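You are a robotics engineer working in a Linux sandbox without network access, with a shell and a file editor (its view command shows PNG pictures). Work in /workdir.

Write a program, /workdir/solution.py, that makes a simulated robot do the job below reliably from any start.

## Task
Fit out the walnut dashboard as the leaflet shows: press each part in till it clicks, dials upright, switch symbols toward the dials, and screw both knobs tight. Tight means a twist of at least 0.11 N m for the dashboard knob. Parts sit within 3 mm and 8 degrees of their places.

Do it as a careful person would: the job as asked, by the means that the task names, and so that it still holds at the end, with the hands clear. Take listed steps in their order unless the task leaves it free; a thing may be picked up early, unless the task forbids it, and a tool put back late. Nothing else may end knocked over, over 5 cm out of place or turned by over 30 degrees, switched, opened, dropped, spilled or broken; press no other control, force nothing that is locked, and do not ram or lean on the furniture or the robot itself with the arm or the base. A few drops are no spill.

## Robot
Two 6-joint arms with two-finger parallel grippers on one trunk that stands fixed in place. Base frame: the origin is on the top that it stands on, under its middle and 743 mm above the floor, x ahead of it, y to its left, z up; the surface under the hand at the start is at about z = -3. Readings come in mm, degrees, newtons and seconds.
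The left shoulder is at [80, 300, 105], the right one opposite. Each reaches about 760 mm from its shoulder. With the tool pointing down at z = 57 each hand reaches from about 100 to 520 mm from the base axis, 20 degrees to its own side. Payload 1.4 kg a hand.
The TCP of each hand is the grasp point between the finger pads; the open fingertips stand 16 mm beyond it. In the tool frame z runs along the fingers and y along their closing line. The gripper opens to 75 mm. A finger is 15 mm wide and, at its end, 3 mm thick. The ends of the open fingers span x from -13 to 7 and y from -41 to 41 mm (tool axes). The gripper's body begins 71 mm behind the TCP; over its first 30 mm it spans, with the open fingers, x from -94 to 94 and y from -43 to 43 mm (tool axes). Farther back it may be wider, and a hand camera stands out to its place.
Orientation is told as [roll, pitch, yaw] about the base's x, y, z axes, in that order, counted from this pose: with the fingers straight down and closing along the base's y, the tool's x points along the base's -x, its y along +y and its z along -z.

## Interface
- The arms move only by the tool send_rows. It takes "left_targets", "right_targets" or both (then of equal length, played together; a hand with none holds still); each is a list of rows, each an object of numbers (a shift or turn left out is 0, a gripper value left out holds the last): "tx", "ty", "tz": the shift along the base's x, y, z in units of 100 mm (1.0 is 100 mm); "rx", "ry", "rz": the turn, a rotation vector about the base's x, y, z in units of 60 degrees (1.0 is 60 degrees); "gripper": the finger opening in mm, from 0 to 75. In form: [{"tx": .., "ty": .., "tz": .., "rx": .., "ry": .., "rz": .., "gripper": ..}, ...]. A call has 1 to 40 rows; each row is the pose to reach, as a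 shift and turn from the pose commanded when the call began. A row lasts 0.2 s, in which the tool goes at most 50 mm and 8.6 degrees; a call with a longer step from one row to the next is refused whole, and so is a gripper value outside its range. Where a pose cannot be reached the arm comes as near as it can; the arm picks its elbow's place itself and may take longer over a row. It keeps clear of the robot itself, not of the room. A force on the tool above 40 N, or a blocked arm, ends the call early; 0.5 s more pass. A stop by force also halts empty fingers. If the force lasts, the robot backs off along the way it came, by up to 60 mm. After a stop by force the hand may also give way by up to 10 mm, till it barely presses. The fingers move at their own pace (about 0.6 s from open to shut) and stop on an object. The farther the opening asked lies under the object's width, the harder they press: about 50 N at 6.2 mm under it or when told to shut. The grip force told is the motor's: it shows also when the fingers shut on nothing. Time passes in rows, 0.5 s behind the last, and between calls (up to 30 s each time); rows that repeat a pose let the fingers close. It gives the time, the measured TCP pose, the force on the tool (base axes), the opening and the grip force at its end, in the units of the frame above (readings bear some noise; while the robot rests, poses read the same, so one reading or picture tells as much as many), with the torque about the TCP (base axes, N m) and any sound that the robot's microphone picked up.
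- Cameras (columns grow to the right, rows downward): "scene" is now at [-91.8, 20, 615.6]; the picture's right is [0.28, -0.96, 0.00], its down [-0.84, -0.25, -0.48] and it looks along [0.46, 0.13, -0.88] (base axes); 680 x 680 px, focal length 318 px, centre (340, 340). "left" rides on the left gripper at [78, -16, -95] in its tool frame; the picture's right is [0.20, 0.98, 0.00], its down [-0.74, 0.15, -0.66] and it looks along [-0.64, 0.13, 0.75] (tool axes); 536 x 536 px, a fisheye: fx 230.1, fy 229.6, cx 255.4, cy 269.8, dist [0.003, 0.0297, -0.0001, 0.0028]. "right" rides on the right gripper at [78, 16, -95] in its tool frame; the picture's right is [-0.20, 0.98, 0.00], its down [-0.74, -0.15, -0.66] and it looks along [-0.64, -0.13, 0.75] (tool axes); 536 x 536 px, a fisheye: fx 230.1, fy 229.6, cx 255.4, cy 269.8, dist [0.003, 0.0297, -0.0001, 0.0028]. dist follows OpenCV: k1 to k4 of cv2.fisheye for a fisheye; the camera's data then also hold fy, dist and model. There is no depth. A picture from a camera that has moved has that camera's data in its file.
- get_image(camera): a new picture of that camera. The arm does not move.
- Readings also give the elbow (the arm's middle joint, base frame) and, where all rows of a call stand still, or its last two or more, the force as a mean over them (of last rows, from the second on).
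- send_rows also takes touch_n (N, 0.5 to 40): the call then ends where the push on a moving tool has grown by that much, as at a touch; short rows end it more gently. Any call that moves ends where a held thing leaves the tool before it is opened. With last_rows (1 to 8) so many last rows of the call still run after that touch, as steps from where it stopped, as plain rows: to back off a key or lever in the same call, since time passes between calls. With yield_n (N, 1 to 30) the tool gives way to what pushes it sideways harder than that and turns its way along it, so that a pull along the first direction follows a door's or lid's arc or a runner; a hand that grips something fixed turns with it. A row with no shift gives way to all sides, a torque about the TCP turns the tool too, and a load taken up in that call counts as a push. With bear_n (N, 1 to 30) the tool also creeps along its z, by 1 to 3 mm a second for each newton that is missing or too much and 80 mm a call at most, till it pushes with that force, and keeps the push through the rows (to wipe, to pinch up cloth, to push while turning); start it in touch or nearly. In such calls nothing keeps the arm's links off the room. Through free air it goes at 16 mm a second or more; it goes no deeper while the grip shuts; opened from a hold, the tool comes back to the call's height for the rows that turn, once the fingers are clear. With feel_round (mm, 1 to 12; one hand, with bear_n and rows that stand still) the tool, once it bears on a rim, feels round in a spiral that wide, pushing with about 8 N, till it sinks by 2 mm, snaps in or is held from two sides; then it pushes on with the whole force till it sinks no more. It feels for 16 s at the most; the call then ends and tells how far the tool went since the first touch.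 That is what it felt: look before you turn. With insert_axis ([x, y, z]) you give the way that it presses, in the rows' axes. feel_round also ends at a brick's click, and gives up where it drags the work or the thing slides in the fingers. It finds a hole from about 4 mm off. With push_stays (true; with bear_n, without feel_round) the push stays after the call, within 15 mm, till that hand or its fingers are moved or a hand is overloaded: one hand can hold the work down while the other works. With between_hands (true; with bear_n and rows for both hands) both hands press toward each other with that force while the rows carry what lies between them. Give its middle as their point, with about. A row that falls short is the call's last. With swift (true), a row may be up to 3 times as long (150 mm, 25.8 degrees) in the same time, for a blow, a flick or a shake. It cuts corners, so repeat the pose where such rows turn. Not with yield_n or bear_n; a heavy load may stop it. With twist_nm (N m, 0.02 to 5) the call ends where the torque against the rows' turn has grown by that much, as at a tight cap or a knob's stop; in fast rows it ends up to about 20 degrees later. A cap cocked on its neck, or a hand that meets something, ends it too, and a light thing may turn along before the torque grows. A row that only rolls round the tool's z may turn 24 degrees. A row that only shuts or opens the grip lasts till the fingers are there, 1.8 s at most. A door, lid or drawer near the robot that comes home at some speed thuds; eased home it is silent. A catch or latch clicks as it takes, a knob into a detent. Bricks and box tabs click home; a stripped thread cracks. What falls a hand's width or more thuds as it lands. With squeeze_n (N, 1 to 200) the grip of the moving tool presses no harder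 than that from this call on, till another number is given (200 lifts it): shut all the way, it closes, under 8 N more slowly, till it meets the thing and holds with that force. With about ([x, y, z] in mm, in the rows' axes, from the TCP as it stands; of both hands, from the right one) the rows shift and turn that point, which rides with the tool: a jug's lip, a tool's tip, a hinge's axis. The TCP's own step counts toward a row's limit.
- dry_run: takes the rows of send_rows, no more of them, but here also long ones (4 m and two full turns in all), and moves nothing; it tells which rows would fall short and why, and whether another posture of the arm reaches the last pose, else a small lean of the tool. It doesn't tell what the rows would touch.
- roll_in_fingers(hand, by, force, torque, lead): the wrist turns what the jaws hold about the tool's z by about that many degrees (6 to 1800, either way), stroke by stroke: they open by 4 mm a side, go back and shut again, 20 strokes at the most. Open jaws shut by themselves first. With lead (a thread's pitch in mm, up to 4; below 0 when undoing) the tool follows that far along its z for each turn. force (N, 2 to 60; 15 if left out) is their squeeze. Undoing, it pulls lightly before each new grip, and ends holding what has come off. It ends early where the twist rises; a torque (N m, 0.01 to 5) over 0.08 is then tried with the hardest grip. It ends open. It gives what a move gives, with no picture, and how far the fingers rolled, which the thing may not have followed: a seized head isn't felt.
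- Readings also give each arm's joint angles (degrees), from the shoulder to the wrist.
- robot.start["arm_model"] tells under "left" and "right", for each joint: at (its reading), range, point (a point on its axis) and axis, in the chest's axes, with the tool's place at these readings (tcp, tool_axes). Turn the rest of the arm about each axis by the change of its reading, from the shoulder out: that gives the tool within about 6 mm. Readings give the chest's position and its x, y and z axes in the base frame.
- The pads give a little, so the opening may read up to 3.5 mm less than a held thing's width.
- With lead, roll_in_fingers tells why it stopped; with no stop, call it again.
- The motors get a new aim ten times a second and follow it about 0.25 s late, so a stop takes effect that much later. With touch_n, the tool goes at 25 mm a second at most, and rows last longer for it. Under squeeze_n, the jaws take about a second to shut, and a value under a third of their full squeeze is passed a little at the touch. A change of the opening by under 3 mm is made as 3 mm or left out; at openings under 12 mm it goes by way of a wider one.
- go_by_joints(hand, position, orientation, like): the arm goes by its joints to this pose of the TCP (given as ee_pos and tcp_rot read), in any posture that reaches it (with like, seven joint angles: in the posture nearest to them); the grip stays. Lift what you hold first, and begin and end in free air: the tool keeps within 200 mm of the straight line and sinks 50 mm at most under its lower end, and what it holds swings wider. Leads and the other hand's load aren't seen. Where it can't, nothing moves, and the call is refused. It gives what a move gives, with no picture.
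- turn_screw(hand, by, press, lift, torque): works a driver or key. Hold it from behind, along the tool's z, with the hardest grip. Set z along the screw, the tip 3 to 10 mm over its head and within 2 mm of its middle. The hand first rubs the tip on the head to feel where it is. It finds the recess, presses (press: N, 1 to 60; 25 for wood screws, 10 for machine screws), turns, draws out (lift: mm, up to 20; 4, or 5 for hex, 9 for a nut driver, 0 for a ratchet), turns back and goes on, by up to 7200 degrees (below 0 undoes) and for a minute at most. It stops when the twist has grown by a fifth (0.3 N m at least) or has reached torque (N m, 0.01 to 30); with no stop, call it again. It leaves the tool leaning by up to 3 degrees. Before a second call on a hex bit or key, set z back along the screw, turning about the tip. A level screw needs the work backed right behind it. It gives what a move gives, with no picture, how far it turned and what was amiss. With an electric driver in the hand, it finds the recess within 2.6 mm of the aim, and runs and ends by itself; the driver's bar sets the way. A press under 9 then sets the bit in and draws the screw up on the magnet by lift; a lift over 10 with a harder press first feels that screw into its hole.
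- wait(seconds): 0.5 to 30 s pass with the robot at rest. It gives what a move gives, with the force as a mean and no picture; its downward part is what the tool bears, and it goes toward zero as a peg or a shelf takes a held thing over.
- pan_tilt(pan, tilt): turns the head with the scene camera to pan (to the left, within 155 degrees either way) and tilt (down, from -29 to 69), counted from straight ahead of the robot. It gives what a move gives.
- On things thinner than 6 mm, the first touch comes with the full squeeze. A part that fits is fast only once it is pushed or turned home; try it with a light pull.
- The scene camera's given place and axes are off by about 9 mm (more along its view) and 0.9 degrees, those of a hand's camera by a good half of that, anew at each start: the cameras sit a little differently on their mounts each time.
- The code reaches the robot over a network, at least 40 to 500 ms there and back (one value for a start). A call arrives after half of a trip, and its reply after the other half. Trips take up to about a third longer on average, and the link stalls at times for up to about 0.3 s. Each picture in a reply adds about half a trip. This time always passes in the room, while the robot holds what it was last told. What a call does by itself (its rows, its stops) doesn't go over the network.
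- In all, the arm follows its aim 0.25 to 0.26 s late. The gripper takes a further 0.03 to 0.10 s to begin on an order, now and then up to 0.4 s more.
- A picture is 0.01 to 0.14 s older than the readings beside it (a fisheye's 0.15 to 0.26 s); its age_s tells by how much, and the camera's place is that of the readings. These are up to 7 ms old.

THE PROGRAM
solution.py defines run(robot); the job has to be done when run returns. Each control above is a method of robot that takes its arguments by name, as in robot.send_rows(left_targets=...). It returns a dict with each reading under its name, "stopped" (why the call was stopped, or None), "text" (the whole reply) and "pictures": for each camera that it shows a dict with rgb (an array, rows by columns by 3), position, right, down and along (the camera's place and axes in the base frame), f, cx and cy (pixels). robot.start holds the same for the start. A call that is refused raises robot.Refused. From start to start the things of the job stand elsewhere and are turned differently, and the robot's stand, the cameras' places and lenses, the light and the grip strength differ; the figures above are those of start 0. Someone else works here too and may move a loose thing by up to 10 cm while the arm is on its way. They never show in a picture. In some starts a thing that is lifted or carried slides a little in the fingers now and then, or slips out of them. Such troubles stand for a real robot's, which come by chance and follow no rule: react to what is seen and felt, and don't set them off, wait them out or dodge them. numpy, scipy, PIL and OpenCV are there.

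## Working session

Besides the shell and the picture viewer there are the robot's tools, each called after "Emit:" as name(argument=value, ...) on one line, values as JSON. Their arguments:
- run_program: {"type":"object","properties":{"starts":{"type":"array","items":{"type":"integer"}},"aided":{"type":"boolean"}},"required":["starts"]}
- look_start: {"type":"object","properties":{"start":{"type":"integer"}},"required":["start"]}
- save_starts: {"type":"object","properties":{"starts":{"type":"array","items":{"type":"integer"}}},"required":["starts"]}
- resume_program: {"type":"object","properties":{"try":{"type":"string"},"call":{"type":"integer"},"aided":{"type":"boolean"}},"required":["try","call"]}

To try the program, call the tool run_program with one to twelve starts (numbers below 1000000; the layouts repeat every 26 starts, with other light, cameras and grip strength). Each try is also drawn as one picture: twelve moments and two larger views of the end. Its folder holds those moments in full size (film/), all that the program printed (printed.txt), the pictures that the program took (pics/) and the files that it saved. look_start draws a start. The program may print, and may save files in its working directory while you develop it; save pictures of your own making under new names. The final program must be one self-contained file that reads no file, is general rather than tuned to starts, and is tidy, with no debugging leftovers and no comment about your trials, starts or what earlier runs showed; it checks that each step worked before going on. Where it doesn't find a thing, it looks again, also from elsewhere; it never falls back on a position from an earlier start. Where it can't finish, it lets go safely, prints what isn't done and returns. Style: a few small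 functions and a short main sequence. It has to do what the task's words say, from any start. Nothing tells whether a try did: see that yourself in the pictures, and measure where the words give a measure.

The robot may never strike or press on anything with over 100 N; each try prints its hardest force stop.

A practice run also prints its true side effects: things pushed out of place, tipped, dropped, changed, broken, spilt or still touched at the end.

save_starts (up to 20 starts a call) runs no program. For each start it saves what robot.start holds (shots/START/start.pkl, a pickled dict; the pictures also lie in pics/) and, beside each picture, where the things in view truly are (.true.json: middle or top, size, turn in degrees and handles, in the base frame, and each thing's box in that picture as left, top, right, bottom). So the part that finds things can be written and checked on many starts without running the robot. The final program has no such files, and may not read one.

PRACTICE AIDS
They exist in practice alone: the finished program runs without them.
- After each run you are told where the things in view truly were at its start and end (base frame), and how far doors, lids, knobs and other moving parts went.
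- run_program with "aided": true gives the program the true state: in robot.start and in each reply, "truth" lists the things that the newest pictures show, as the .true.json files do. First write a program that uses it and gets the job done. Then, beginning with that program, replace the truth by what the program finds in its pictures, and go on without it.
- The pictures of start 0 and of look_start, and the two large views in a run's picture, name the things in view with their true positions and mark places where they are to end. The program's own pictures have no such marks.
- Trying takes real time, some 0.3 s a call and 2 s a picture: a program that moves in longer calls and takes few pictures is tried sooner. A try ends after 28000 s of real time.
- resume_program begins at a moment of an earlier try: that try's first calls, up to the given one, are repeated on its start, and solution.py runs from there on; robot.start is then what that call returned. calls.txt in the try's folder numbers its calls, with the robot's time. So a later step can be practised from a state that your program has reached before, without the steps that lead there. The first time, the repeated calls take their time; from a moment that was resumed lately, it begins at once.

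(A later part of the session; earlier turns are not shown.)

```bash
cd /workdir; cat > v/plot.py <<'E'
import json, numpy as np, cv2
im=np.full((900,1500,3),255,np.uint8)
def P(x,y): return (int(800-y),int(750-x))
cols={'dial':(0,160,0),'vent':(0,0,0),'switch':(255,0,0),'lamp':(0,0,255),'lighter':(255,0,255),'knob':(0,160,255)}
for x in range(-100,800,100): cv2.line(im,P(x,-700),P(x,800),(220,220,220)); cv2.putText(im,str(x),P(x,790),0,.4,(0,0,0))
for y in range(-700,800,100): cv2.line(im,P(-100,y),P(800,y),(220,220,220)); cv2.putText(im,str(y),P(-130,y),0,.4,(0,0,0))
import collections
T=collections.defaultdict(list)
for i in range(26):
    th=json.load(open(f'shots/{i}/pics/000_scene.true.json'))['things']
    print(i,len(th), [ (t['name'],t['centre'],t['size']) for t in th if not any(k in t['name'] for k in cols)])
    for t in th:
        T[t['name']].append((tuple(t['size']),t['tilt'],t['centre'][2]))
        for k,c in cols.items():
            if k in t['name']:
                cv2.circle(im,P(*t['centre'][:2]),5,c,-1); cv2.putText(im,str(i),P(t['centre'][0],t['centre'][1]-6),0,.3,c)
for y in (300,-300): cv2.circle(im,P(60,y),40,(0,0,0),2)
cv2.imwrite('v/plot.png',im)
for k,v in T.items(): print(k,collections.Counter(v))
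E
python3 v/plot.py
```

```text
0 16 []
1 16 []
2 16 []
3 16 []
4 16 []
5 16 []
6 16 []
7 16 []
8 16 []
9 16 []
10 16 []
11 16 []
12 16 []
13 16 []
14 15 [('drilled block', [437.0, -212.0, 5.0], [140.0, 40.0, 26.0]), ('dashboard leaflet', [628.0, 134.0, 124.0], [420.0, 193.0, 265.0])]
15 16 []
16 16 []
17 16 []
18 16 []
19 16 []
20 16 []
21 16 []
22 16 []
23 16 []
24 16 []
25 16 []
oil dial gauge Counter({((58.0, 58.0, 44.0), 0, 14.0): 5, ((58.0, 58.0, 44.0), 0, 16.0): 4, ((58.0, 58.0, 44.0), 0, 21.0): 4, ((58.0, 58.0, 44.0), 0, 19.0): 3, ((58.0, 58.0, 44.0), 0, 15.0): 2, ((58.0, 58.0, 44.0), 0, 13.0): 2, ((58.0, 58.0, 44.0), 0, 22.0): 2, ((58.0, 58.0, 44.0), 0, 20.0): 1, ((58.0, 58.0, 44.0), 0, 17.0): 1, ((58.0, 58.0, 44.0), 0, 18.0): 1, ((58.0, 58.0, 44.0), 0, 12.0): 1})
water dial gauge Counter({((58.0, 58.0, 44.0), 0, 14.0): 5, ((58.0, 58.0, 44.0), 0, 16.0): 4, ((58.0, 58.0, 44.0), 0, 21.0): 4, ((58.0, 58.0, 44.0), 0, 19.0): 3, ((58.0, 58.0, 44.0), 0, 15.0): 2, ((58.0, 58.0, 44.0), 0, 13.0): 2, ((58.0, 58.0, 44.0), 0, 22.0): 2, ((58.0, 58.0, 44.0), 0, 20.0): 1, ((58.0, 58.0, 44.0), 0, 17.0): 1, ((58.0, 58.0, 44.0), 0, 18.0): 1, ((58.0, 58.0, 44.0), 0, 12.0): 1})
fuel dial gauge Counter({((58.0, 58.0, 44.0), 0, 14.0): 5, ((58.0, 58.0, 44.0), 0, 16.0): 4, ((58.0, 58.0, 44.0), 0, 21.0): 4, ((58.0, 58.0, 44.0), 0, 19.0): 3, ((58.0, 58.0, 44.0), 0, 15.0): 2, ((58.0, 58.0, 44.0), 0, 22.0): 2, ((58.0, 58.0, 44.0), 0, 20.0): 1, ((58.0, 58.0, 44.0), 0, 13.0): 1, ((58.0, 58.0, 44.0), 0, 17.0): 1, ((58.0, 58.0, 44.0), 0, 18.0): 1, ((58.0, 58.0, 44.0), 0, 12.0): 1})
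amps dial gauge Counter({((58.0, 58.0, 44.0), 0, 14.0): 5, ((58.0, 58.0, 44.0), 0, 16.0): 4, ((58.0, 58.0, 44.0), 0, 21.0): 4, ((58.0, 58.0, 44.0), 0, 19.0): 3, ((58.0, 58.0, 44.0), 0, 15.0): 2, ((58.0, 58.0, 44.0), 0, 13.0): 2, ((58.0, 58.0, 44.0), 0, 22.0): 2, ((58.0, 58.0, 44.0), 0, 20.0): 1, ((58.0, 58.0, 44.0), 0, 17.0): 1, ((58.0, 58.0, 44.0), 0, 18.0): 1, ((58.0, 58.0, 44.0), 0, 12.0): 1})
air vent Counter({((58.0, 58.0, 44.0), 0, 14.0): 10, ((58.0, 58.0, 44.0), 0, 16.0): 8, ((58.0, 58.0, 44.0), 0, 21.0): 8, ((58.0, 58.0, 44.0), 0, 19.0): 6, ((58.0, 58.0, 44.0), 0, 15.0): 4, ((58.0, 58.0, 44.0), 0, 13.0): 4, ((58.0, 58.0, 44.0), 0, 22.0): 4, ((58.0, 58.0, 44.0), 0, 20.0): 2, ((58.0, 58.0, 44.0), 0, 17.0): 2, ((58.0, 58.0, 44.0), 0, 18.0): 2, ((58.0, 58.0, 44.0), 0, 12.0): 2})
lights switch Counter({((25.0, 34.0, 38.0), 84, 4.0): 4, ((25.0, 34.0, 38.0), 84, 8.0): 3, ((25.0, 34.0, 38.0), 84, 6.0): 3, ((25.0, 34.0, 38.0), 84, 5.0): 3, ((25.0, 34.0, 38.0), 84, 10.0): 3, ((25.0, 34.0, 38.0), 84, 3.0): 3, ((25.0, 34.0, 38.0), 84, 11.0): 3, ((25.0, 34.0, 38.0), 84, 9.0): 1, ((25.0, 34.0, 38.0), 84, 7.0): 1, ((25.0, 34.0, 38.0), 84, 2.0): 1, ((25.0, 34.0, 38.0), 84, 12.0): 1})
wipers switch Counter({((25.0, 34.0, 38.0), 84, 4.0): 4, ((25.0, 34.0, 38.0), 84, 8.0): 3, ((25.0, 34.0, 38.0), 84, 6.0): 3, ((25.0, 34.0, 38.0), 84, 5.0): 3, ((25.0, 34.0, 38.0), 84, 10.0): 3, ((25.0, 34.0, 38.0), 84, 3.0): 3, ((25.0, 34.0, 38.0), 84, 11.0): 3, ((25.0, 34.0, 38.0), 84, 7.0): 1, ((25.0, 34.0, 38.0), 84, 2.0): 1, ((25.0, 34.0, 38.0), 84, 12.0): 1})
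hazard switch Counter({((25.0, 34.0, 38.0), 84, 4.0): 4, ((25.0, 34.0, 38.0), 84, 8.0): 3, ((25.0, 34.0, 38.0), 84, 6.0): 3, ((25.0, 34.0, 38.0), 84, 5.0): 3, ((25.0, 34.0, 38.0), 84, 10.0): 3, ((25.0, 34.0, 38.0), 84, 3.0): 2, ((25.0, 34.0, 38.0), 84, 11.0): 2, ((25.0, 34.0, 38.0), 86, 11.0): 1, ((25.0, 34.0, 38.0), 84, 9.0): 1, ((25.0, 34.0, 38.0), 84, 7.0): 1, ((25.0, 34.0, 38.0), 84, 2.0): 1, ((25.0, 34.0, 38.0), 84, 12.0): 1})
fan switch Counter({((25.0, 34.0, 38.0), 84, 4.0): 4, ((25.0, 34.0, 38.0), 84, 8.0): 3, ((25.0, 34.0, 38.0), 84, 6.0): 3, ((25.0, 34.0, 38.0), 84, 5.0): 3, ((25.0, 34.0, 38.0), 84, 10.0): 3, ((25.0, 34.0, 38.0), 84, 3.0): 3, ((25.0, 34.0, 38.0), 84, 11.0): 3, ((25.0, 34.0, 38.0), 84, 9.0): 1, ((25.0, 34.0, 38.0), 84, 7.0): 1, ((25.0, 34.0, 38.0), 84, 2.0): 1, ((25.0, 34.0, 38.0), 84, 12.0): 1})
fog switch Counter({((25.0, 34.0, 38.0), 84, 4.0): 4, ((25.0, 34.0, 38.0), 84, 8.0): 3, ((25.0, 34.0, 38.0), 84, 6.0): 3, ((25.0, 34.0, 38.0), 84, 10.0): 3, ((25.0, 34.0, 38.0), 84, 3.0): 3, ((25.0, 34.0, 38.0), 84, 11.0): 3, ((25.0, 34.0, 38.0), 84, 5.0): 2, ((25.0, 34.0, 38.0), 84, 9.0): 1, ((25.0, 34.0, 38.0), 84, 7.0): 1, ((25.0, 34.0, 38.0), 84, 2.0): 1, ((25.0, 34.0, 38.0), 84, 12.0): 1})
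green warning lamp Counter({((19.0, 19.0, 36.0), 90, 2.0): 5, ((19.0, 19.0, 36.0), 90, 8.0): 4, ((19.0, 19.0, 36.0), 90, 6.0): 3, ((19.0, 19.0, 36.0), 90, 3.0): 3, ((19.0, 19.0, 36.0), 90, 0.0): 3, ((19.0, 19.0, 36.0), 90, 9.0): 3, ((19.0, 19.0, 36.0), 90, 1.0): 2, ((19.0, 19.0, 36.0), 90, 7.0): 1, ((19.0, 19.0, 36.0), 90, 4.0): 1})
red warning lamp Counter({((19.0, 19.0, 36.0), 90, 2.0): 5, ((19.0, 19.0, 36.0), 90, 3.0): 4, ((19.0, 19.0, 36.0), 90, 8.0): 4, ((19.0, 19.0, 36.0), 90, 6.0): 3, ((19.0, 19.0, 36.0), 90, 9.0): 3, ((19.0, 19.0, 36.0), 90, 0.0): 2, ((19.0, 19.0, 36.0), 79, 0.0): 1, ((19.0, 19.0, 36.0), 90, 7.0): 1, ((19.0, 19.0, 36.0), 90, 1.0): 1})
blue warning lamp Counter({((19.0, 19.0, 36.0), 90, 2.0): 5, ((19.0, 19.0, 36.0), 90, 3.0): 4, ((19.0, 19.0, 36.0), 90, 8.0): 4, ((19.0, 19.0, 36.0), 90, 6.0): 3, ((19.0, 19.0, 36.0), 90, 1.0): 2, ((19.0, 19.0, 36.0), 90, 0.0): 2, ((19.0, 19.0, 36.0), 90, 7.0): 1, ((19.0, 19.0, 36.0), 90, 4.0): 1, ((19.0, 19.0, 36.0), 79, 8.0): 1, ((19.0, 19.0, 36.0), 90, 9.0): 1})
cigar lighter Counter({((27.0, 27.0, 42.0), 83, 5.0): 4, ((27.0, 27.0, 42.0), 83, 9.0): 3, ((27.0, 27.0, 42.0), 83, 7.0): 3, ((27.0, 27.0, 42.0), 83, 11.0): 3, ((27.0, 27.0, 42.0), 83, 12.0): 3, ((27.0, 27.0, 42.0), 83, 4.0): 2, ((27.0, 27.0, 42.0), 83, 6.0): 2, ((27.0, 27.0, 42.0), 83, 10.0): 1, ((27.0, 27.0, 42.0), 83, 8.0): 1, ((27.0, 27.0, 42.0), 83, 3.0): 1, ((27.0, 27.0, 42.0), 83, 13.0): 1})
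dashboard knob Counter({((28.0, 28.0, 26.0), 0, 5.0): 6, ((28.0, 28.0, 26.0), 0, 7.0): 5, ((28.0, 28.0, 26.0), 0, 12.0): 5, ((28.0, 28.0, 26.0), 0, 10.0): 4, ((28.0, 28.0, 26.0), 0, 6.0): 4, ((28.0, 28.0, 26.0), 0, 4.0): 3, ((28.0, 28.0, 26.0), 0, 8.0): 2, ((28.0, 28.0, 26.0), 0, 13.0): 2, ((28.0, 28.0, 26.0), 0, 11.0): 1, ((28.0, 28.0, 26.0), 0, 9.0): 1, ((28.0, 28.0, 26.0), 0, 3.0): 1})
drilled block Counter({((140.0, 40.0, 26.0), 0, 5.0): 1})
dashboard leaflet Counter({((420.0, 193.0, 265.0), 0, 124.0): 1})
```

View /workdir/v/plot.png

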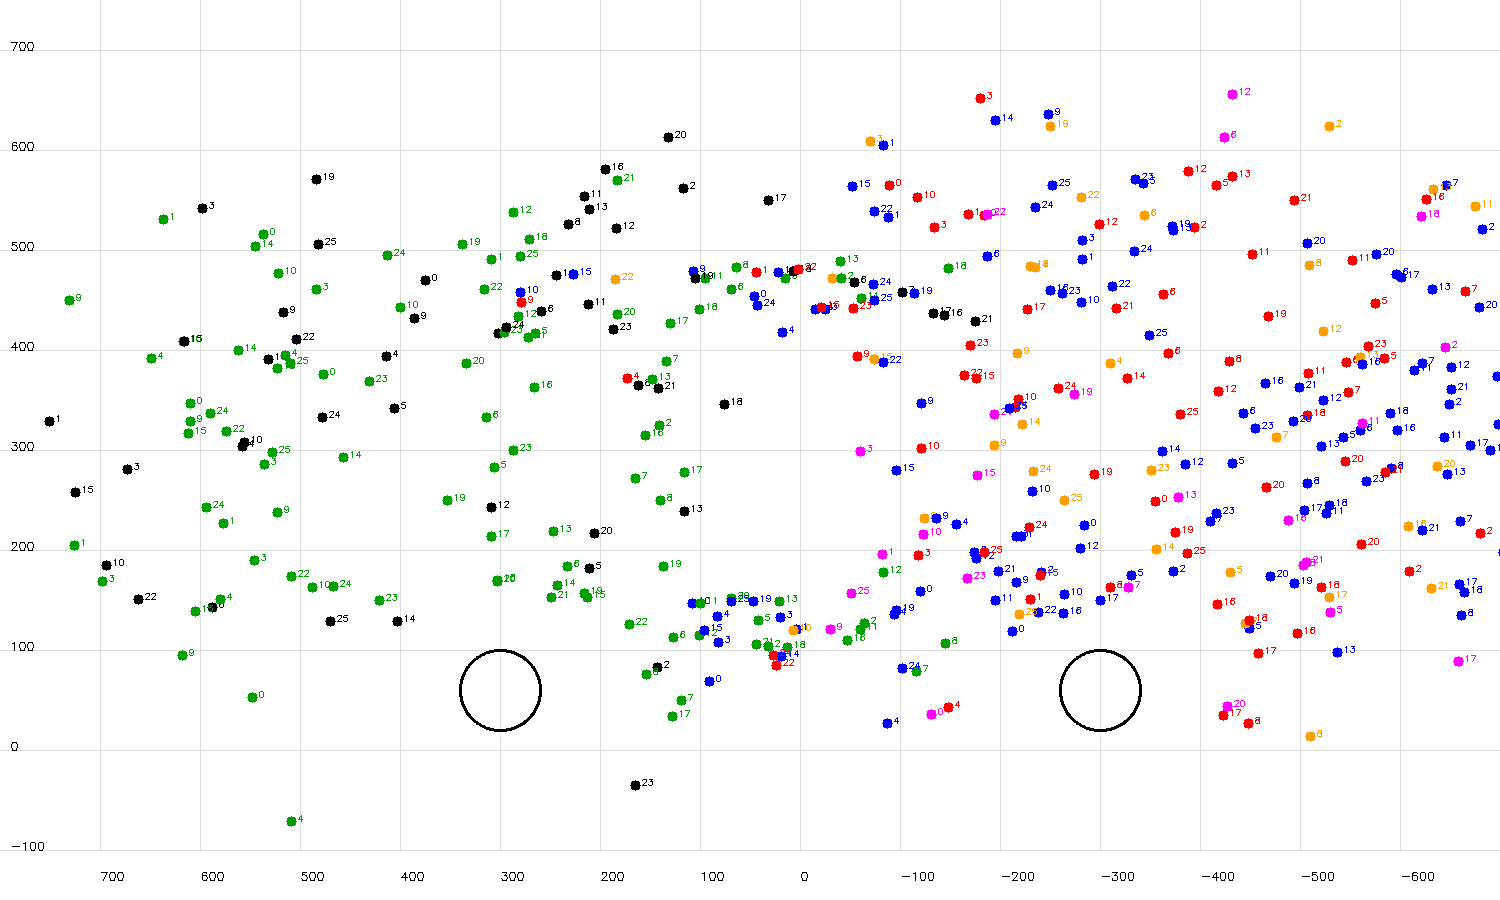

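Emit:
look_start(start=5)

```text
t: 0.0
left_ee_pos: [397.9, 296.8, 110.2]
left_tcp_rot: [-0.3, 1.2, 0.1]
left_wrist_force: [0.2, 0.2, -0.3]
left_wrist_torque: [0.0, 0.03, -0.03]
left_width: 75.1
left_grip_force: 0.1
left_joint angles: [0.4, 25.8, 0.0, 76.4, 79.0, 89.7, 0.4]
left_elbow: [195.1, 299.0, 343.1]
right_ee_pos: [187.7, -628.2, 117.4]
right_tcp_rot: [-0.6, 0.1, -0.3]
right_wrist_force: [0.0, 0.4, 0.2]
right_wrist_torque: [0.02, 0.02, 0.0]
right_width: 75.1
right_grip_force: 0.1
right_joint angles: [-62.2, 21.3, 0.0, 80.9, 77.2, 90.4, -61.9]
right_elbow: [114.1, -402.9, 351.0]
chest position: [-0.0, 0.0, 104.9]
chest axes: [[1.0, 0.0, 0.0], [0.0, 1.0, 0.0], [0.0, 0.0, 1.0]]
head pan, tilt: [-8.2, 62.2]
pictures: runs/003_start5/pics/000_scene.png, runs/003_start5/pics/000_right.png, runs/003_start5/pics/000_left.png
```

View /workdir/runs/003_start5/pics/000_scene.png

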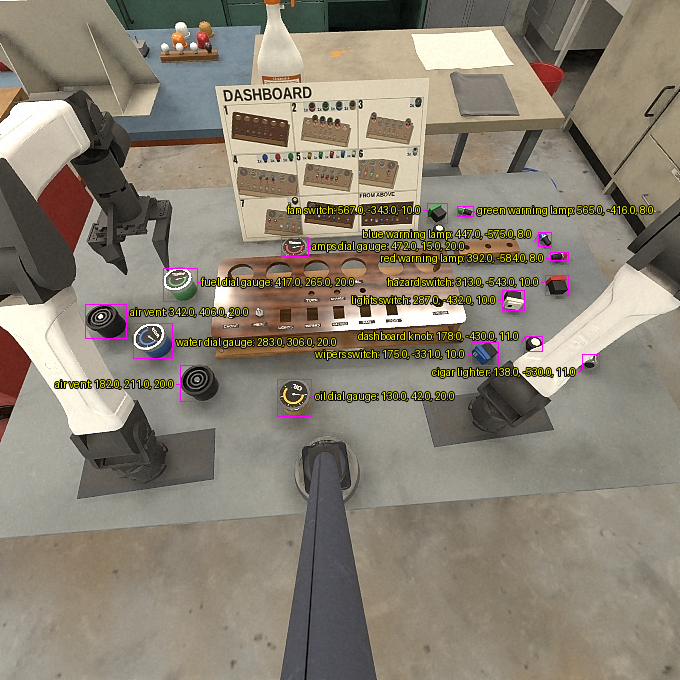

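View /workdir/v/m1.png

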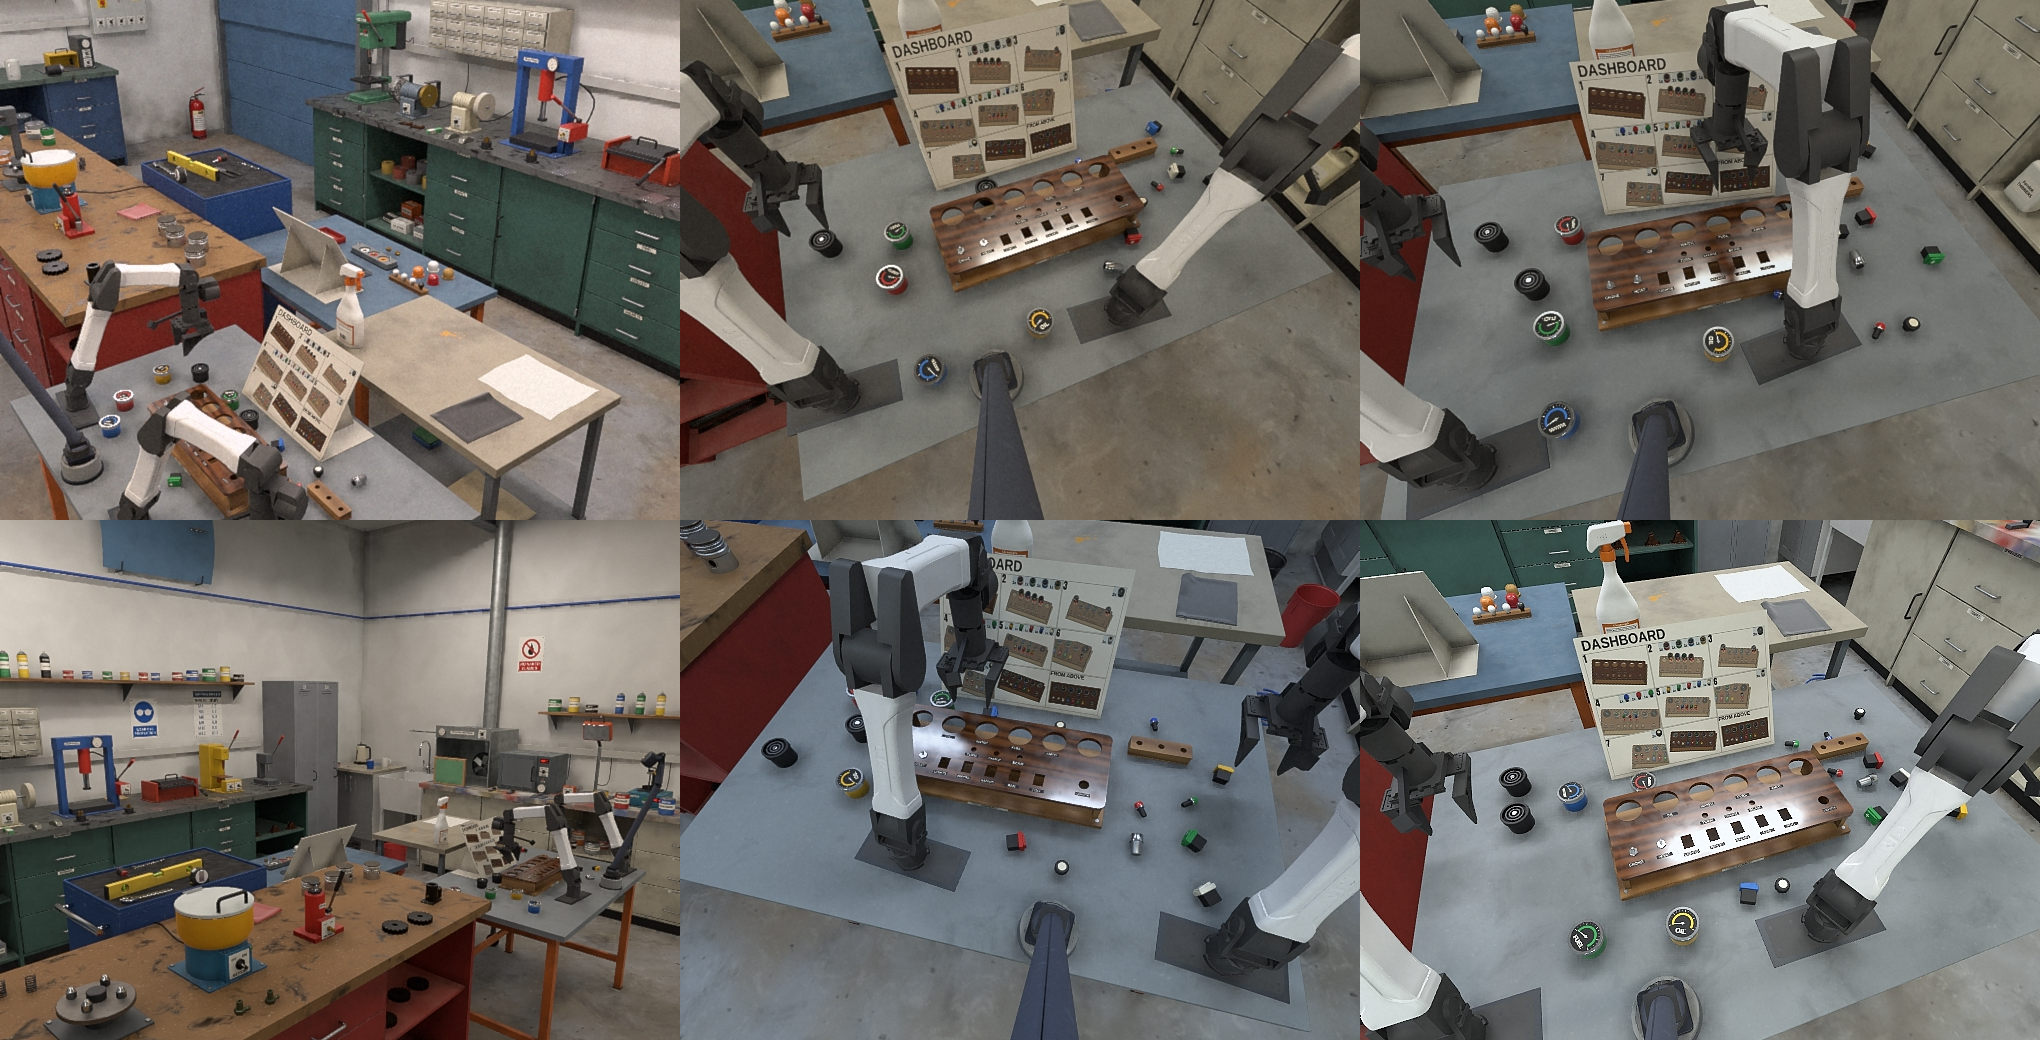

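```bash
cd /workdir; cat > solution.py <<'E'
import numpy as np, time, os, pickle
from scipy.spatial.transform import Rotation as Rot
def run(robot):
    print(os.getcwd(), [a for a in dir(robot) if not a.startswith('_')])
    print(robot.start.get('truth'))
    def show(r):
        print(r['text'], list(r['pictures']), [k for k in r], time.time())
    r=robot.send_rows(left_targets=[{'tz':0.3*i} for i in range(1,5)],right_targets=[{'tz':0.3*i} for i in range(1,5)]); show(r)
    for pos,ori in [([400,30,200],[0,-60,-25]),([470,-20,130],[0,-60,-25]),([470,-80,150],[0,-60,-35]),([330,0,170],[0,-30,-45])]:
        try:
            r=robot.go_by_joints(hand='left',position=pos,orientation=ori); show(r)
            r=robot.get_image(camera='left'); show(r)
        except robot.Refused as e: print('refused',e)
    print(r.get('truth'))
    r=robot.get_image(camera='scene')
    r=robot.dry_run(left_targets=[{'tx':3}]); show(r)
    r=robot.go_by_joints(hand='left',position=[350,300,220],orientation=[0,0,0]); show(r)
    for pos,ori in [([350,-300,220],[0,0,0]),([380,-150,200],[0,0,0]),([420,-150,200],[0,-30,0]),([450,-150,130],[0,-30,0]),([490,-100,200],[0,-30,0]),([490,-220,200],[0,-30,0]),([480,-180,90],[0,-30,0])]:
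        try:
            r=robot.go_by_joints(hand='right',position=pos,orientation=ori); show(r)
            r=robot.get_image(camera='right')
        except robot.Refused as e: print('refused',e)
E
```

```text
(no output)
```

Emit:
run_program(starts=[5], aided=true)

```text
start 5: the program crashed; ended at 6 s after 12 calls; force stops 0; side effects: none; picture: runs/004_start5/film.png
truly, at the start (base frame, mm): oil dial gauge middle [130.0, 42.0, 20.0], turned 60.0 degrees; water dial gauge middle [283.0, 306.0, 20.0], turned 33.0 degrees; fuel dial gauge middle [417.0, 265.0, 20.0], turned 86.0 degrees; amps dial gauge middle [472.0, 15.0, 20.0], turned 79.0 degrees; air vent middle [182.0, 211.0, 20.0], turned 103.0 degrees; air vent middle [342.0, 406.0, 20.0], turned 40.0 degrees; lights switch middle [287.0, -432.0, 10.0], turned -22.0 degrees; wipers switch middle [175.0, -331.0, 10.0], turned -69.0 degrees; hazard switch middle [313.0, -543.0, 10.0], turned 175.0 degrees; fan switch middle [567.0, -343.0, 10.0], turned -154.0 degrees; fog switch middle [122.0, -449.0, 10.0], turned -75.0 degrees; green warning lamp middle [565.0, -416.0, 8.0], turned -125.0 degrees; red warning lamp middle [392.0, -584.0, 8.0], turned 93.0 degrees; blue warning lamp middle [447.0, -575.0, 8.0], turned -172.0 degrees; cigar lighter middle [138.0, -530.0, 11.0], turned -34.0 degrees; dashboard knob middle [178.0, -430.0, 11.0], turned -95.0 degrees
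truly, at the end (base frame, mm): oil dial gauge middle [130.0, 42.0, 20.0], turned 60.0 degrees; water dial gauge middle [283.0, 306.0, 20.0], turned 33.0 degrees; fuel dial gauge middle [417.0, 265.0, 20.0], turned 86.0 degrees; amps dial gauge middle [472.0, 15.0, 20.0], turned 79.0 degrees; air vent middle [182.0, 211.0, 20.0], turned 103.0 degrees; air vent middle [342.0, 406.0, 20.0], turned 40.0 degrees; lights switch middle [287.0, -432.0, 10.0], turned -22.0 degrees; wipers switch middle [175.0, -331.0, 10.0], turned -69.0 degrees; hazard switch middle [313.0, -543.0, 10.0], turned 175.0 degrees; fan switch middle [567.0, -343.0, 10.0], turned -154.0 degrees; fog switch middle [122.0, -449.0, 10.0], turned -75.0 degrees; green warning lamp middle [565.0, -416.0, 8.0], turned -125.0 degrees; red warning lamp middle [392.0, -584.0, 8.0], turned 93.0 degrees; blue warning lamp middle [447.0, -575.0, 8.0], turned -172.0 degrees; cigar lighter middle [138.0, -530.0, 11.0], turned -34.0 degrees; dashboard knob middle [178.0, -430.0, 11.0], turned -95.0 degrees
'yaw': 103.0, 'tilt': 0, 'foot_top_z': [-2.0, 42.0]}, {'name': 'air vent', 'centre': [342.0, 406.0, 20.0], 'size': [58.0, 58.0, 44.0], 'yaw': 40.0, 'tilt': 0, 'foot_top_z': [-2.0, 42.0]}, {'name': 'lights switch', 'centre': [287.0, -432.0, 10.0], 'size': [25.0, 34.0, 38.0], 'yaw': -22.0, 'tilt': 84, 'foot_top_z': [-4.0, 25.0]}, {'name': 'wipers switch', 'centre': [175.0, -331.0, 10.0], 'size': [25.0, 34.0, 38.0], 'yaw': -69.0, 'tilt': 84, 'foot_top_z': [-4.0, 25.0]}, {'name': 'hazard switch', 'centre': [313.0, -543.0, 10.0], 'size': [25.0, 34.0, 38.0], 'yaw': 175.0, 'tilt': 84, 'foot_top_z': [-4.0, 25.0]}, {'name': 'fan switch', 'centre': [567.0, -343.0, 10.0], 'size': [25.0, 34.0, 38.0], 'yaw': -154.0, 'tilt':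 84, 'foot_top_z': [-4.0, 25.0]}, {'name': 'fog switch', 'centre': [122.0, -449.0, 10.0], 'size': [25.0, 34.0, 38.0], 'yaw': -75.0, 'tilt': 84, 'foot_top_z': [-4.0, 25.0]}, {'name': 'green warning lamp', 'centre': [565.0, -416.0, 8.0], 'size': [19.0, 19.0, 36.0], 'yaw': -125.0, 'tilt': 90, 'foot_top_z': [-2.0, 17.0]}, {'name': 'red warning lamp', 'centre': [392.0, -584.0, 8.0], 'size': [19.0, 19.0, 36.0], 'yaw': 93.0, 'tilt': 90, 'foot_top_z': [-2.0, 17.0]}, {'name': 'blue warning lamp', 'centre': [447.0, -575.0, 8.0], 'size': [19.0, 19.0, 36.0], 'yaw': -172.0, 'tilt': 90, 'foot_top_z': [-2.0, 17.0]}, {'name': 'cigar lighter', 'centre': [138.0, -530.0, 11.0], 'size': [27.0, 27.0, 42.0], 'yaw': -34.0, 'tilt': 83, 'foot_top_z': [-5.0, 27.0]}, {'name': 'dashboard knob', 'centre': [178.0, -430.0, 11.0], 'size': [28.0, 28.0, 26.0], 'yaw': -95.0, 'tilt': 0, 'foot_top_z': [-2.0, 24.0]}]
left hand would fall short: row 1 (row 1: the arm can't take that pose from this posture; short by 139.0 mm and 0.0 degrees; no clear posture reaches the last pose from here) [] ['stopped', 'text', 'left hand would fall short', 'truth', 'pictures'] 1799012727.7663114
Traceback (most recent call last):
  File "solution.py", line 17, in run
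    r=robot.go_by_joints(hand='left',position=[350,300,220],orientation=[0,0,0]); show(r)
Refused: it found no way there; nothing moved
```

```bash
cd /workdir; ls -R runs/004_start5; cat runs/004_start5/calls.txt; cut -c1-600 runs/004_start5/printed.txt
```

```text
runs/004_start5:
calls.txt
film
film.png
pics
printed.txt
solution.py

runs/004_start5/film:
00_0s.png
01_0s.png
02_5s.png
03_5s.png
04_5s.png
05_5s.png
06_6s.png
07_6s.png
08_6s.png
09_6s.png
10_6s.png
11_6s.png

runs/004_start5/pics:
000_left.json
000_left.png
000_right.json
000_right.png
000_scene.json
000_scene.png
003_left.json
003_left.png
005_left.json
005_left.png
007_left.json
007_left.png
010_left.json
010_left.png
011_scene.json
011_scene.png
1 1.0 s send_rows
2 2.2 s go_by_joints
3 2.3 s get_image
4 3.3 s go_by_joints
5 3.4 s get_image
6 4.3 s go_by_joints
7 4.4 s get_image
8 5.5 s go_by_joints
9 5.5 s get_image
10 5.6 s get_image
11 5.7 s dry_run
/workdir/runs/004_start5 ['Refused', 'start']
[{'name': 'oil dial gauge', 'centre': [130.0, 42.0, 20.0], 'size': [58.0, 58.0, 44.0], 'yaw': 60.0, 'tilt': 0, 'foot_top_z': [-2.0, 42.0]}, {'name': 'water dial gauge', 'centre': [283.0, 306.0, 20.0], 'size': [58.0, 58.0, 44.0], 'yaw': 33.0, 'tilt': 0, 'foot_top_z': [-2.0, 42.0]}, {'name': 'fuel dial gauge', 'centre': [417.0, 265.0, 20.0], 'size': [58.0, 58.0, 44.0], 'yaw': 86.0, 'tilt': 0, 'foot_top_z': [-2.0, 42.0]}, {'name': 'amps dial gauge', 'centre': [472.0, 15.0, 20.0], 'size': [58.0, 58.0, 44.0], 'yaw': 79.0, 'tilt': 0, 'foot_top_z': [-2.0, 42.0]}, {'name': 'air vent', 'centre': [182.0
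t: 1.0
left_ee_pos: [398.3, 296.6, 148.7]
left_tcp_rot: [-0.3, 0.5, 0.0]
left_wrist_force: [-1.2, 0.0, -0.4]
left_wrist_torque: [-0.01, 0.0, 0.01]
left_width: 75.1
left_grip_force: 0.1
left_joint angles: [0.4, 26.2, 0.0, 66.9, 87.4, 89.7, 0.4]
left_elbow: [196.1, 298.7, 342.0]
left hand out of reach, approached as far as the arm can: row 2 (row 2: joint 4 at its end (1 is at the shoulder); short by 22.0 mm and 0.0 degrees)
right_ee_pos: [187.1, -627.1, 162.1]
right_tcp_rot: [-0.6, 0.1, -0.4]
right_wrist_force: [-0.7, 1.8, -1.4]
right_wrist_torque: [-0.03, -0.05, -0.01]
right_width: 75.1
right_grip_force: 0.0
right_joint angles: [-62.2, 22.4, 0.0, 69.2, 87.9, 90.4, -61.8]
right_elbow: [116.0, -407.0, 349.2]
right hand out of reach, approached as far as the arm can: row 2 (row 2: joint 4 at its end (1 is at the shoulder); short by 15.0 mm and 0.0 degrees)
left joints allow a turn about the tool's z of: [120.0, -120.0]
right joints allow a turn about the tool's z of: [10.0, -50.0]
chest position: [-0.0, 0.0, 104.9]
chest axes: [[1.0, 0.0, 0.0], [0.0, 1.0, 0.0], [0.0, 0.0, 1.0]]
head pan, tilt: [-8.2, 62.2] [] ['stopped', 'text', 't', 'left_ee_pos', 'left_tcp_rot', 'left_wrist_force', 'left_wrist_torque', 'left_width', 'left_grip_force', 'left_joint angles', 'left_elbow', 'left hand out of reach, approached as far as the arm can', 'right_ee_pos', 'right_tcp_rot', 'right_wrist_force', 'right_wrist_torque', 'right_width', 'right_grip_force', 'right_joint angles', 'right_elbow', 'right hand out of reach, approached as far as the arm can', "left joints allow a turn about the tool's z of", "right joints allow a turn about the tool's z of", 'chest position', 'chest axes', '
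t: 2.2
left_ee_pos: [400.9, 30.1, 199.1]
left_tcp_rot: [0.1, -59.9, -25.0]
left_wrist_force: [1.4, -1.8, 0.9]
left_wrist_torque: [0.01, 0.04, -0.02]
left_width: 75.1
left_grip_force: 0.1
left_joint angles: [43.5, -3.8, 0.0, 109.7, 15.5, 106.1, 9.5]
left_elbow: [61.9, 298.1, 368.0]
right_ee_pos: [187.0, -627.2, 162.2]
right_tcp_rot: [-0.7, 0.1, -0.4]
right_wrist_force: [-0.8, 0.9, -0.4]
right_wrist_torque: [-0.04, -0.01, 0.01]
right_width: 75.1
right_grip_force: 0.0
right_joint angles: [-62.3, 22.4, 0.0, 69.2, 87.8, 90.4, -61.8]
right_elbow: [116.0, -407.0, 349.2]
chest position: [-0.0, 0.0, 104.9]
chest axes: [[1.0, 0.0, 0.0], [0.0, 1.0, 0.0], [0.0, 0.0, 1.0]]
head pan, tilt: [-8.2, 62.2] [] ['stopped', 'text', 't', 'left_ee_pos', 'left_tcp_rot', 'left_wrist_force', 'left_wrist_torque', 'left_width', 'left_grip_force', 'left_joint angles', 'left_elbow', 'right_ee_pos', 'right_tcp_rot', 'right_wrist_force', 'right_wrist_torque', 'right_width', 'right_grip_force', 'right_joint angles', 'right_elbow', 'chest position', 'chest axes', 'head pan, tilt', 'truth', 'pictures'] 1799012722.9367058
taken ['left'] ['stopped', 'text', 'taken', 'truth', 'pictures'] 1799012723.659858
t: 3.3
left_ee_pos: [467.4, -19.0, 125.8]
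left_tcp_rot: [0.0, -59.5, -24.8]
left_wrist_force: [-1.0, 0.2, 0.4]
left_wrist_torque: [0.05, 0.03, 0.01]
left_width: 75.1
left_grip_force: 0.1
left_joint angles: [42.0, 16.6, 0.0, 103.5, 1.5, 104.8, 8.9]
left_elbow: [131.0, 236.0, 358.0]
right_ee_pos: [187.0, -627.3, 162.2]
right_tcp_rot: [-0.7, 0.1, -0.4]
right_wrist_force: [-0.9, 1.4, -0.9]
right_wrist_torque: [-0.05, 0.0, 0.02]
right_width: 75.1
right_grip_force: 0.0
right_joint angles: [-62.3, 22.4, 0.0, 69.2, 87.8, 90.4, -61.8]
right_elbow: [116.0, -407.0, 349.2]
chest position: [-0.0, 0.0, 104.9]
chest axes: [[1.0, 0.0, 0.0], [0.0, 1.0, 0.0], [0.0, 0.0, 1.0]]
head pan, tilt: [-8.2, 62.2] [] ['stopped', 'text', 't', 'left_ee_pos', 'left_tcp_rot', 'left_wrist_force', 'left_wrist_torque', 'left_width', 'left_grip_force', 'left_joint angles', 'left_elbow', 'right_ee_pos', 'right_tcp_rot', 'right_wrist_force', 'right_wrist_torque', 'right_width', 'right_grip_force', 'right_joint angles', 'right_elbow', 'chest position', 'chest axes', 'head pan, tilt', 'truth', 'pictures'] 1799012724.2538378
taken ['left'] ['stopped', 'text', 'taken', 'truth', 'pictures'] 1799012724.7819984
t: 4.3
left_ee_pos: [471.3, -77.2, 152.2]
left_tcp_rot: [-0.4, -60.3, -34.2]
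left_wrist_force: [-0.4, -0.5, 0.6]
left_wrist_torque: [-0.01, 0.02, 0.04]
left_width: 75.1
left_grip_force: 0.1
left_joint angles: [44.7, 23.1, 0.0, 89.4, 7.6, 98.7, 5.2]
left_elbow: [148.1, 212.9, 348.0]
right_ee_pos: [186.7, -627.4, 162.2]
right_tcp_rot: [-0.7, 0.1, -0.5]
right_wrist_force: [-1.1, 2.7, -2.3]
right_wrist_torque: [-0.02, 0.02, -0.01]
right_width: 75.1
right_grip_force: 0.1
right_joint angles: [-62.3, 22.4, 0.0, 69.2, 87.8, 90.4, -61.8]
right_elbow: [116.0, -407.0, 349.2]
chest position: [-0.0, 0.0, 104.9]
chest axes: [[1.0, 0.0, 0.0], [0.0, 1.0, 0.0], [0.0, 0.0, 1.0]]
head pan, tilt: [-8.2, 62.2] [] ['stopped', 'text', 't', 'left_ee_pos', 'left_tcp_rot', 'left_wrist_force', 'left_wrist_torque', 'left_width', 'left_grip_force', 'left_joint angles', 'left_elbow', 'right_ee_pos', 'right_tcp_rot', 'right_wrist_force', 'right_wrist_torque', 'right_width', 'right_grip_force', 'right_joint angles', 'right_elbow', 'chest position', 'chest axes', 'head pan, tilt', 'truth', 'pictures'] 1799012725.3272226
taken ['left'] ['stopped', 'text', 'taken', 'truth', 'pictures'] 1799012725.839647
t: 5.5
left_ee_pos: [331.2, 0.5, 168.1]
left_tcp_rot: [0.0, -29.8, -44.7]
left_wrist_force: [0.5, -2.2, 0.9]
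left_wrist_torque: [-0.01, -0.05, 0.05]
left_width: 75.1
left_grip_force: 0.1
left_joint angles: [48.2, 11.5, 0.0, 84.3, 54.4, 91.8, 3.1]
left_elbow: [108.0, 245.9, 364.0]
right_ee_pos: [187.3, -627.1, 162.2]
right_tcp_rot: [-0.7, 0.1, -0.4]
right_wrist_force: [0.3, 1.0, -0.1]
right_wrist_torque: [-0.02, -0.01, 0.0]
right_width: 75.1
right_grip_force: 0.1
right_joint angles: [-62.2, 22.3, 0.0, 69.2, 87.8, 90.4, -61.8]
right_elbow: [116.1, -405.8, 348.9]
chest position: [-0.0, 0.0, 104.9]
chest axes: [[1.0, 0.0, 0.0], [0.0, 1.0, 0.0], [0.0, 0.0, 1.0]]
head pan, tilt: [-8.2, 62.2] [] ['stopped', 'text', 't', 'left_ee_pos', 'left_tcp_rot', 'left_wrist_force', 'left_wrist_torque', 'left_width', 'left_grip_force', 'left_joint angles', 'left_elbow', 'right_ee_pos', 'right_tcp_rot', 'right_wrist_force', 'right_wrist_torque', 'right_width', 'right_grip_force', 'right_joint angles', 'right_elbow', 'chest position', 'chest axes', 'head pan, tilt', 'truth', 'pictures'] 1799012726.4730353
taken ['left'] ['stopped', 'text', 'taken', 'truth', 'pictures'] 1799012727.1543086
[{'name': 'oil dial gauge', 'centre': [130.0, 42.0, 20.0], 'size': [58.0, 58.0, 44.0], 'yaw': 60.0, 'tilt': 0, 'foot_top_z': [-2.0, 42.0]}, {'name': 'water dial gauge', 'centre': [283.0, 306.0, 20.0], 'size': [58.0, 58.0, 44.0], 'yaw': 33.0, 'tilt': 0, 'foot_top_z': [-2.0, 42.0]}, {'name': 'fuel dial gauge', 'centre': [417.0, 265.0, 20.0], 'size': [58.0, 58.0, 44.0], 'yaw': 86.0, 'tilt': 0, 'foot_top_z': [-2.0, 42.0]}, {'name': 'amps dial gauge', 'centre': [472.0, 15.0, 20.0], 'size': [58.0, 58.0, 44.0], 'yaw': 79.0, 'tilt': 0, 'foot_top_z': [-2.0, 42.0]}, {'name': 'air vent', 'centre': [182.0
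left hand would fall short: row 1 (row 1: the arm can't take that pose from this posture; short by 139.0 mm and 0.0 degrees; no clear posture reaches the last pose from here) [] ['stopped', 'text', 'left hand would fall short', 'truth', 'pictures'] 1799012727.7663114
Traceback (most recent call last):
  File "solution.py", line 17, in run
    r=robot.go_by_joints(hand='left',position=[350,300,220],orientation=[0,0,0]); show(r)
Refused: it found no way there; nothing moved
```

View /workdir/runs/004_start5/film.png

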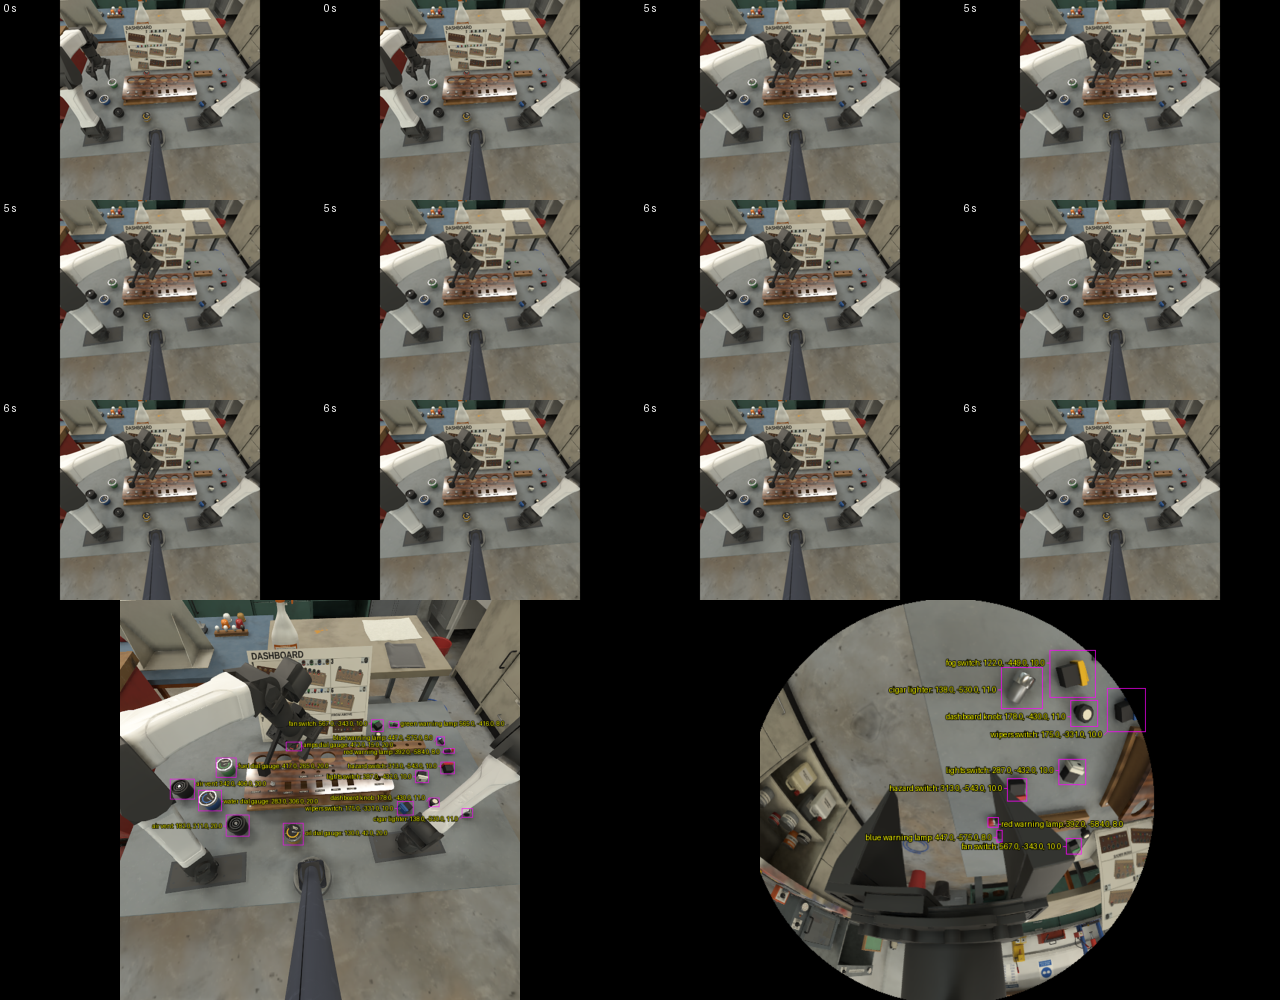

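```bash
cd /workdir; python3 -c "
import cv2, numpy as np
ims=[cv2.rotate(cv2.imread(f'runs/004_start5/pics/{i:03d}_left.png'),cv2.ROTATE_180) for i in (3,5,7,10)]
ims=[cv2.resize(i,None,fx=1.8,fy=1.8,interpolation=cv2.INTER_CUBIC) for i in ims]
cv2.imwrite('v/a.png',np.vstack([np.hstack(ims[:2]),np.hstack(ims[2:])]))
a=cv2.imread('runs/004_start5/pics/011_scene.png')[60:380,150:500]
b=cv2.imread('shots/5/pics/000_scene.png')[60:380,150:500]
cv2.imwrite('v/b.png',cv2.resize(np.hstack([a,b]),None,fx=2.8,fy=2.8,interpolation=cv2.INTER_CUBIC))
"
```

```text
(no output)
```

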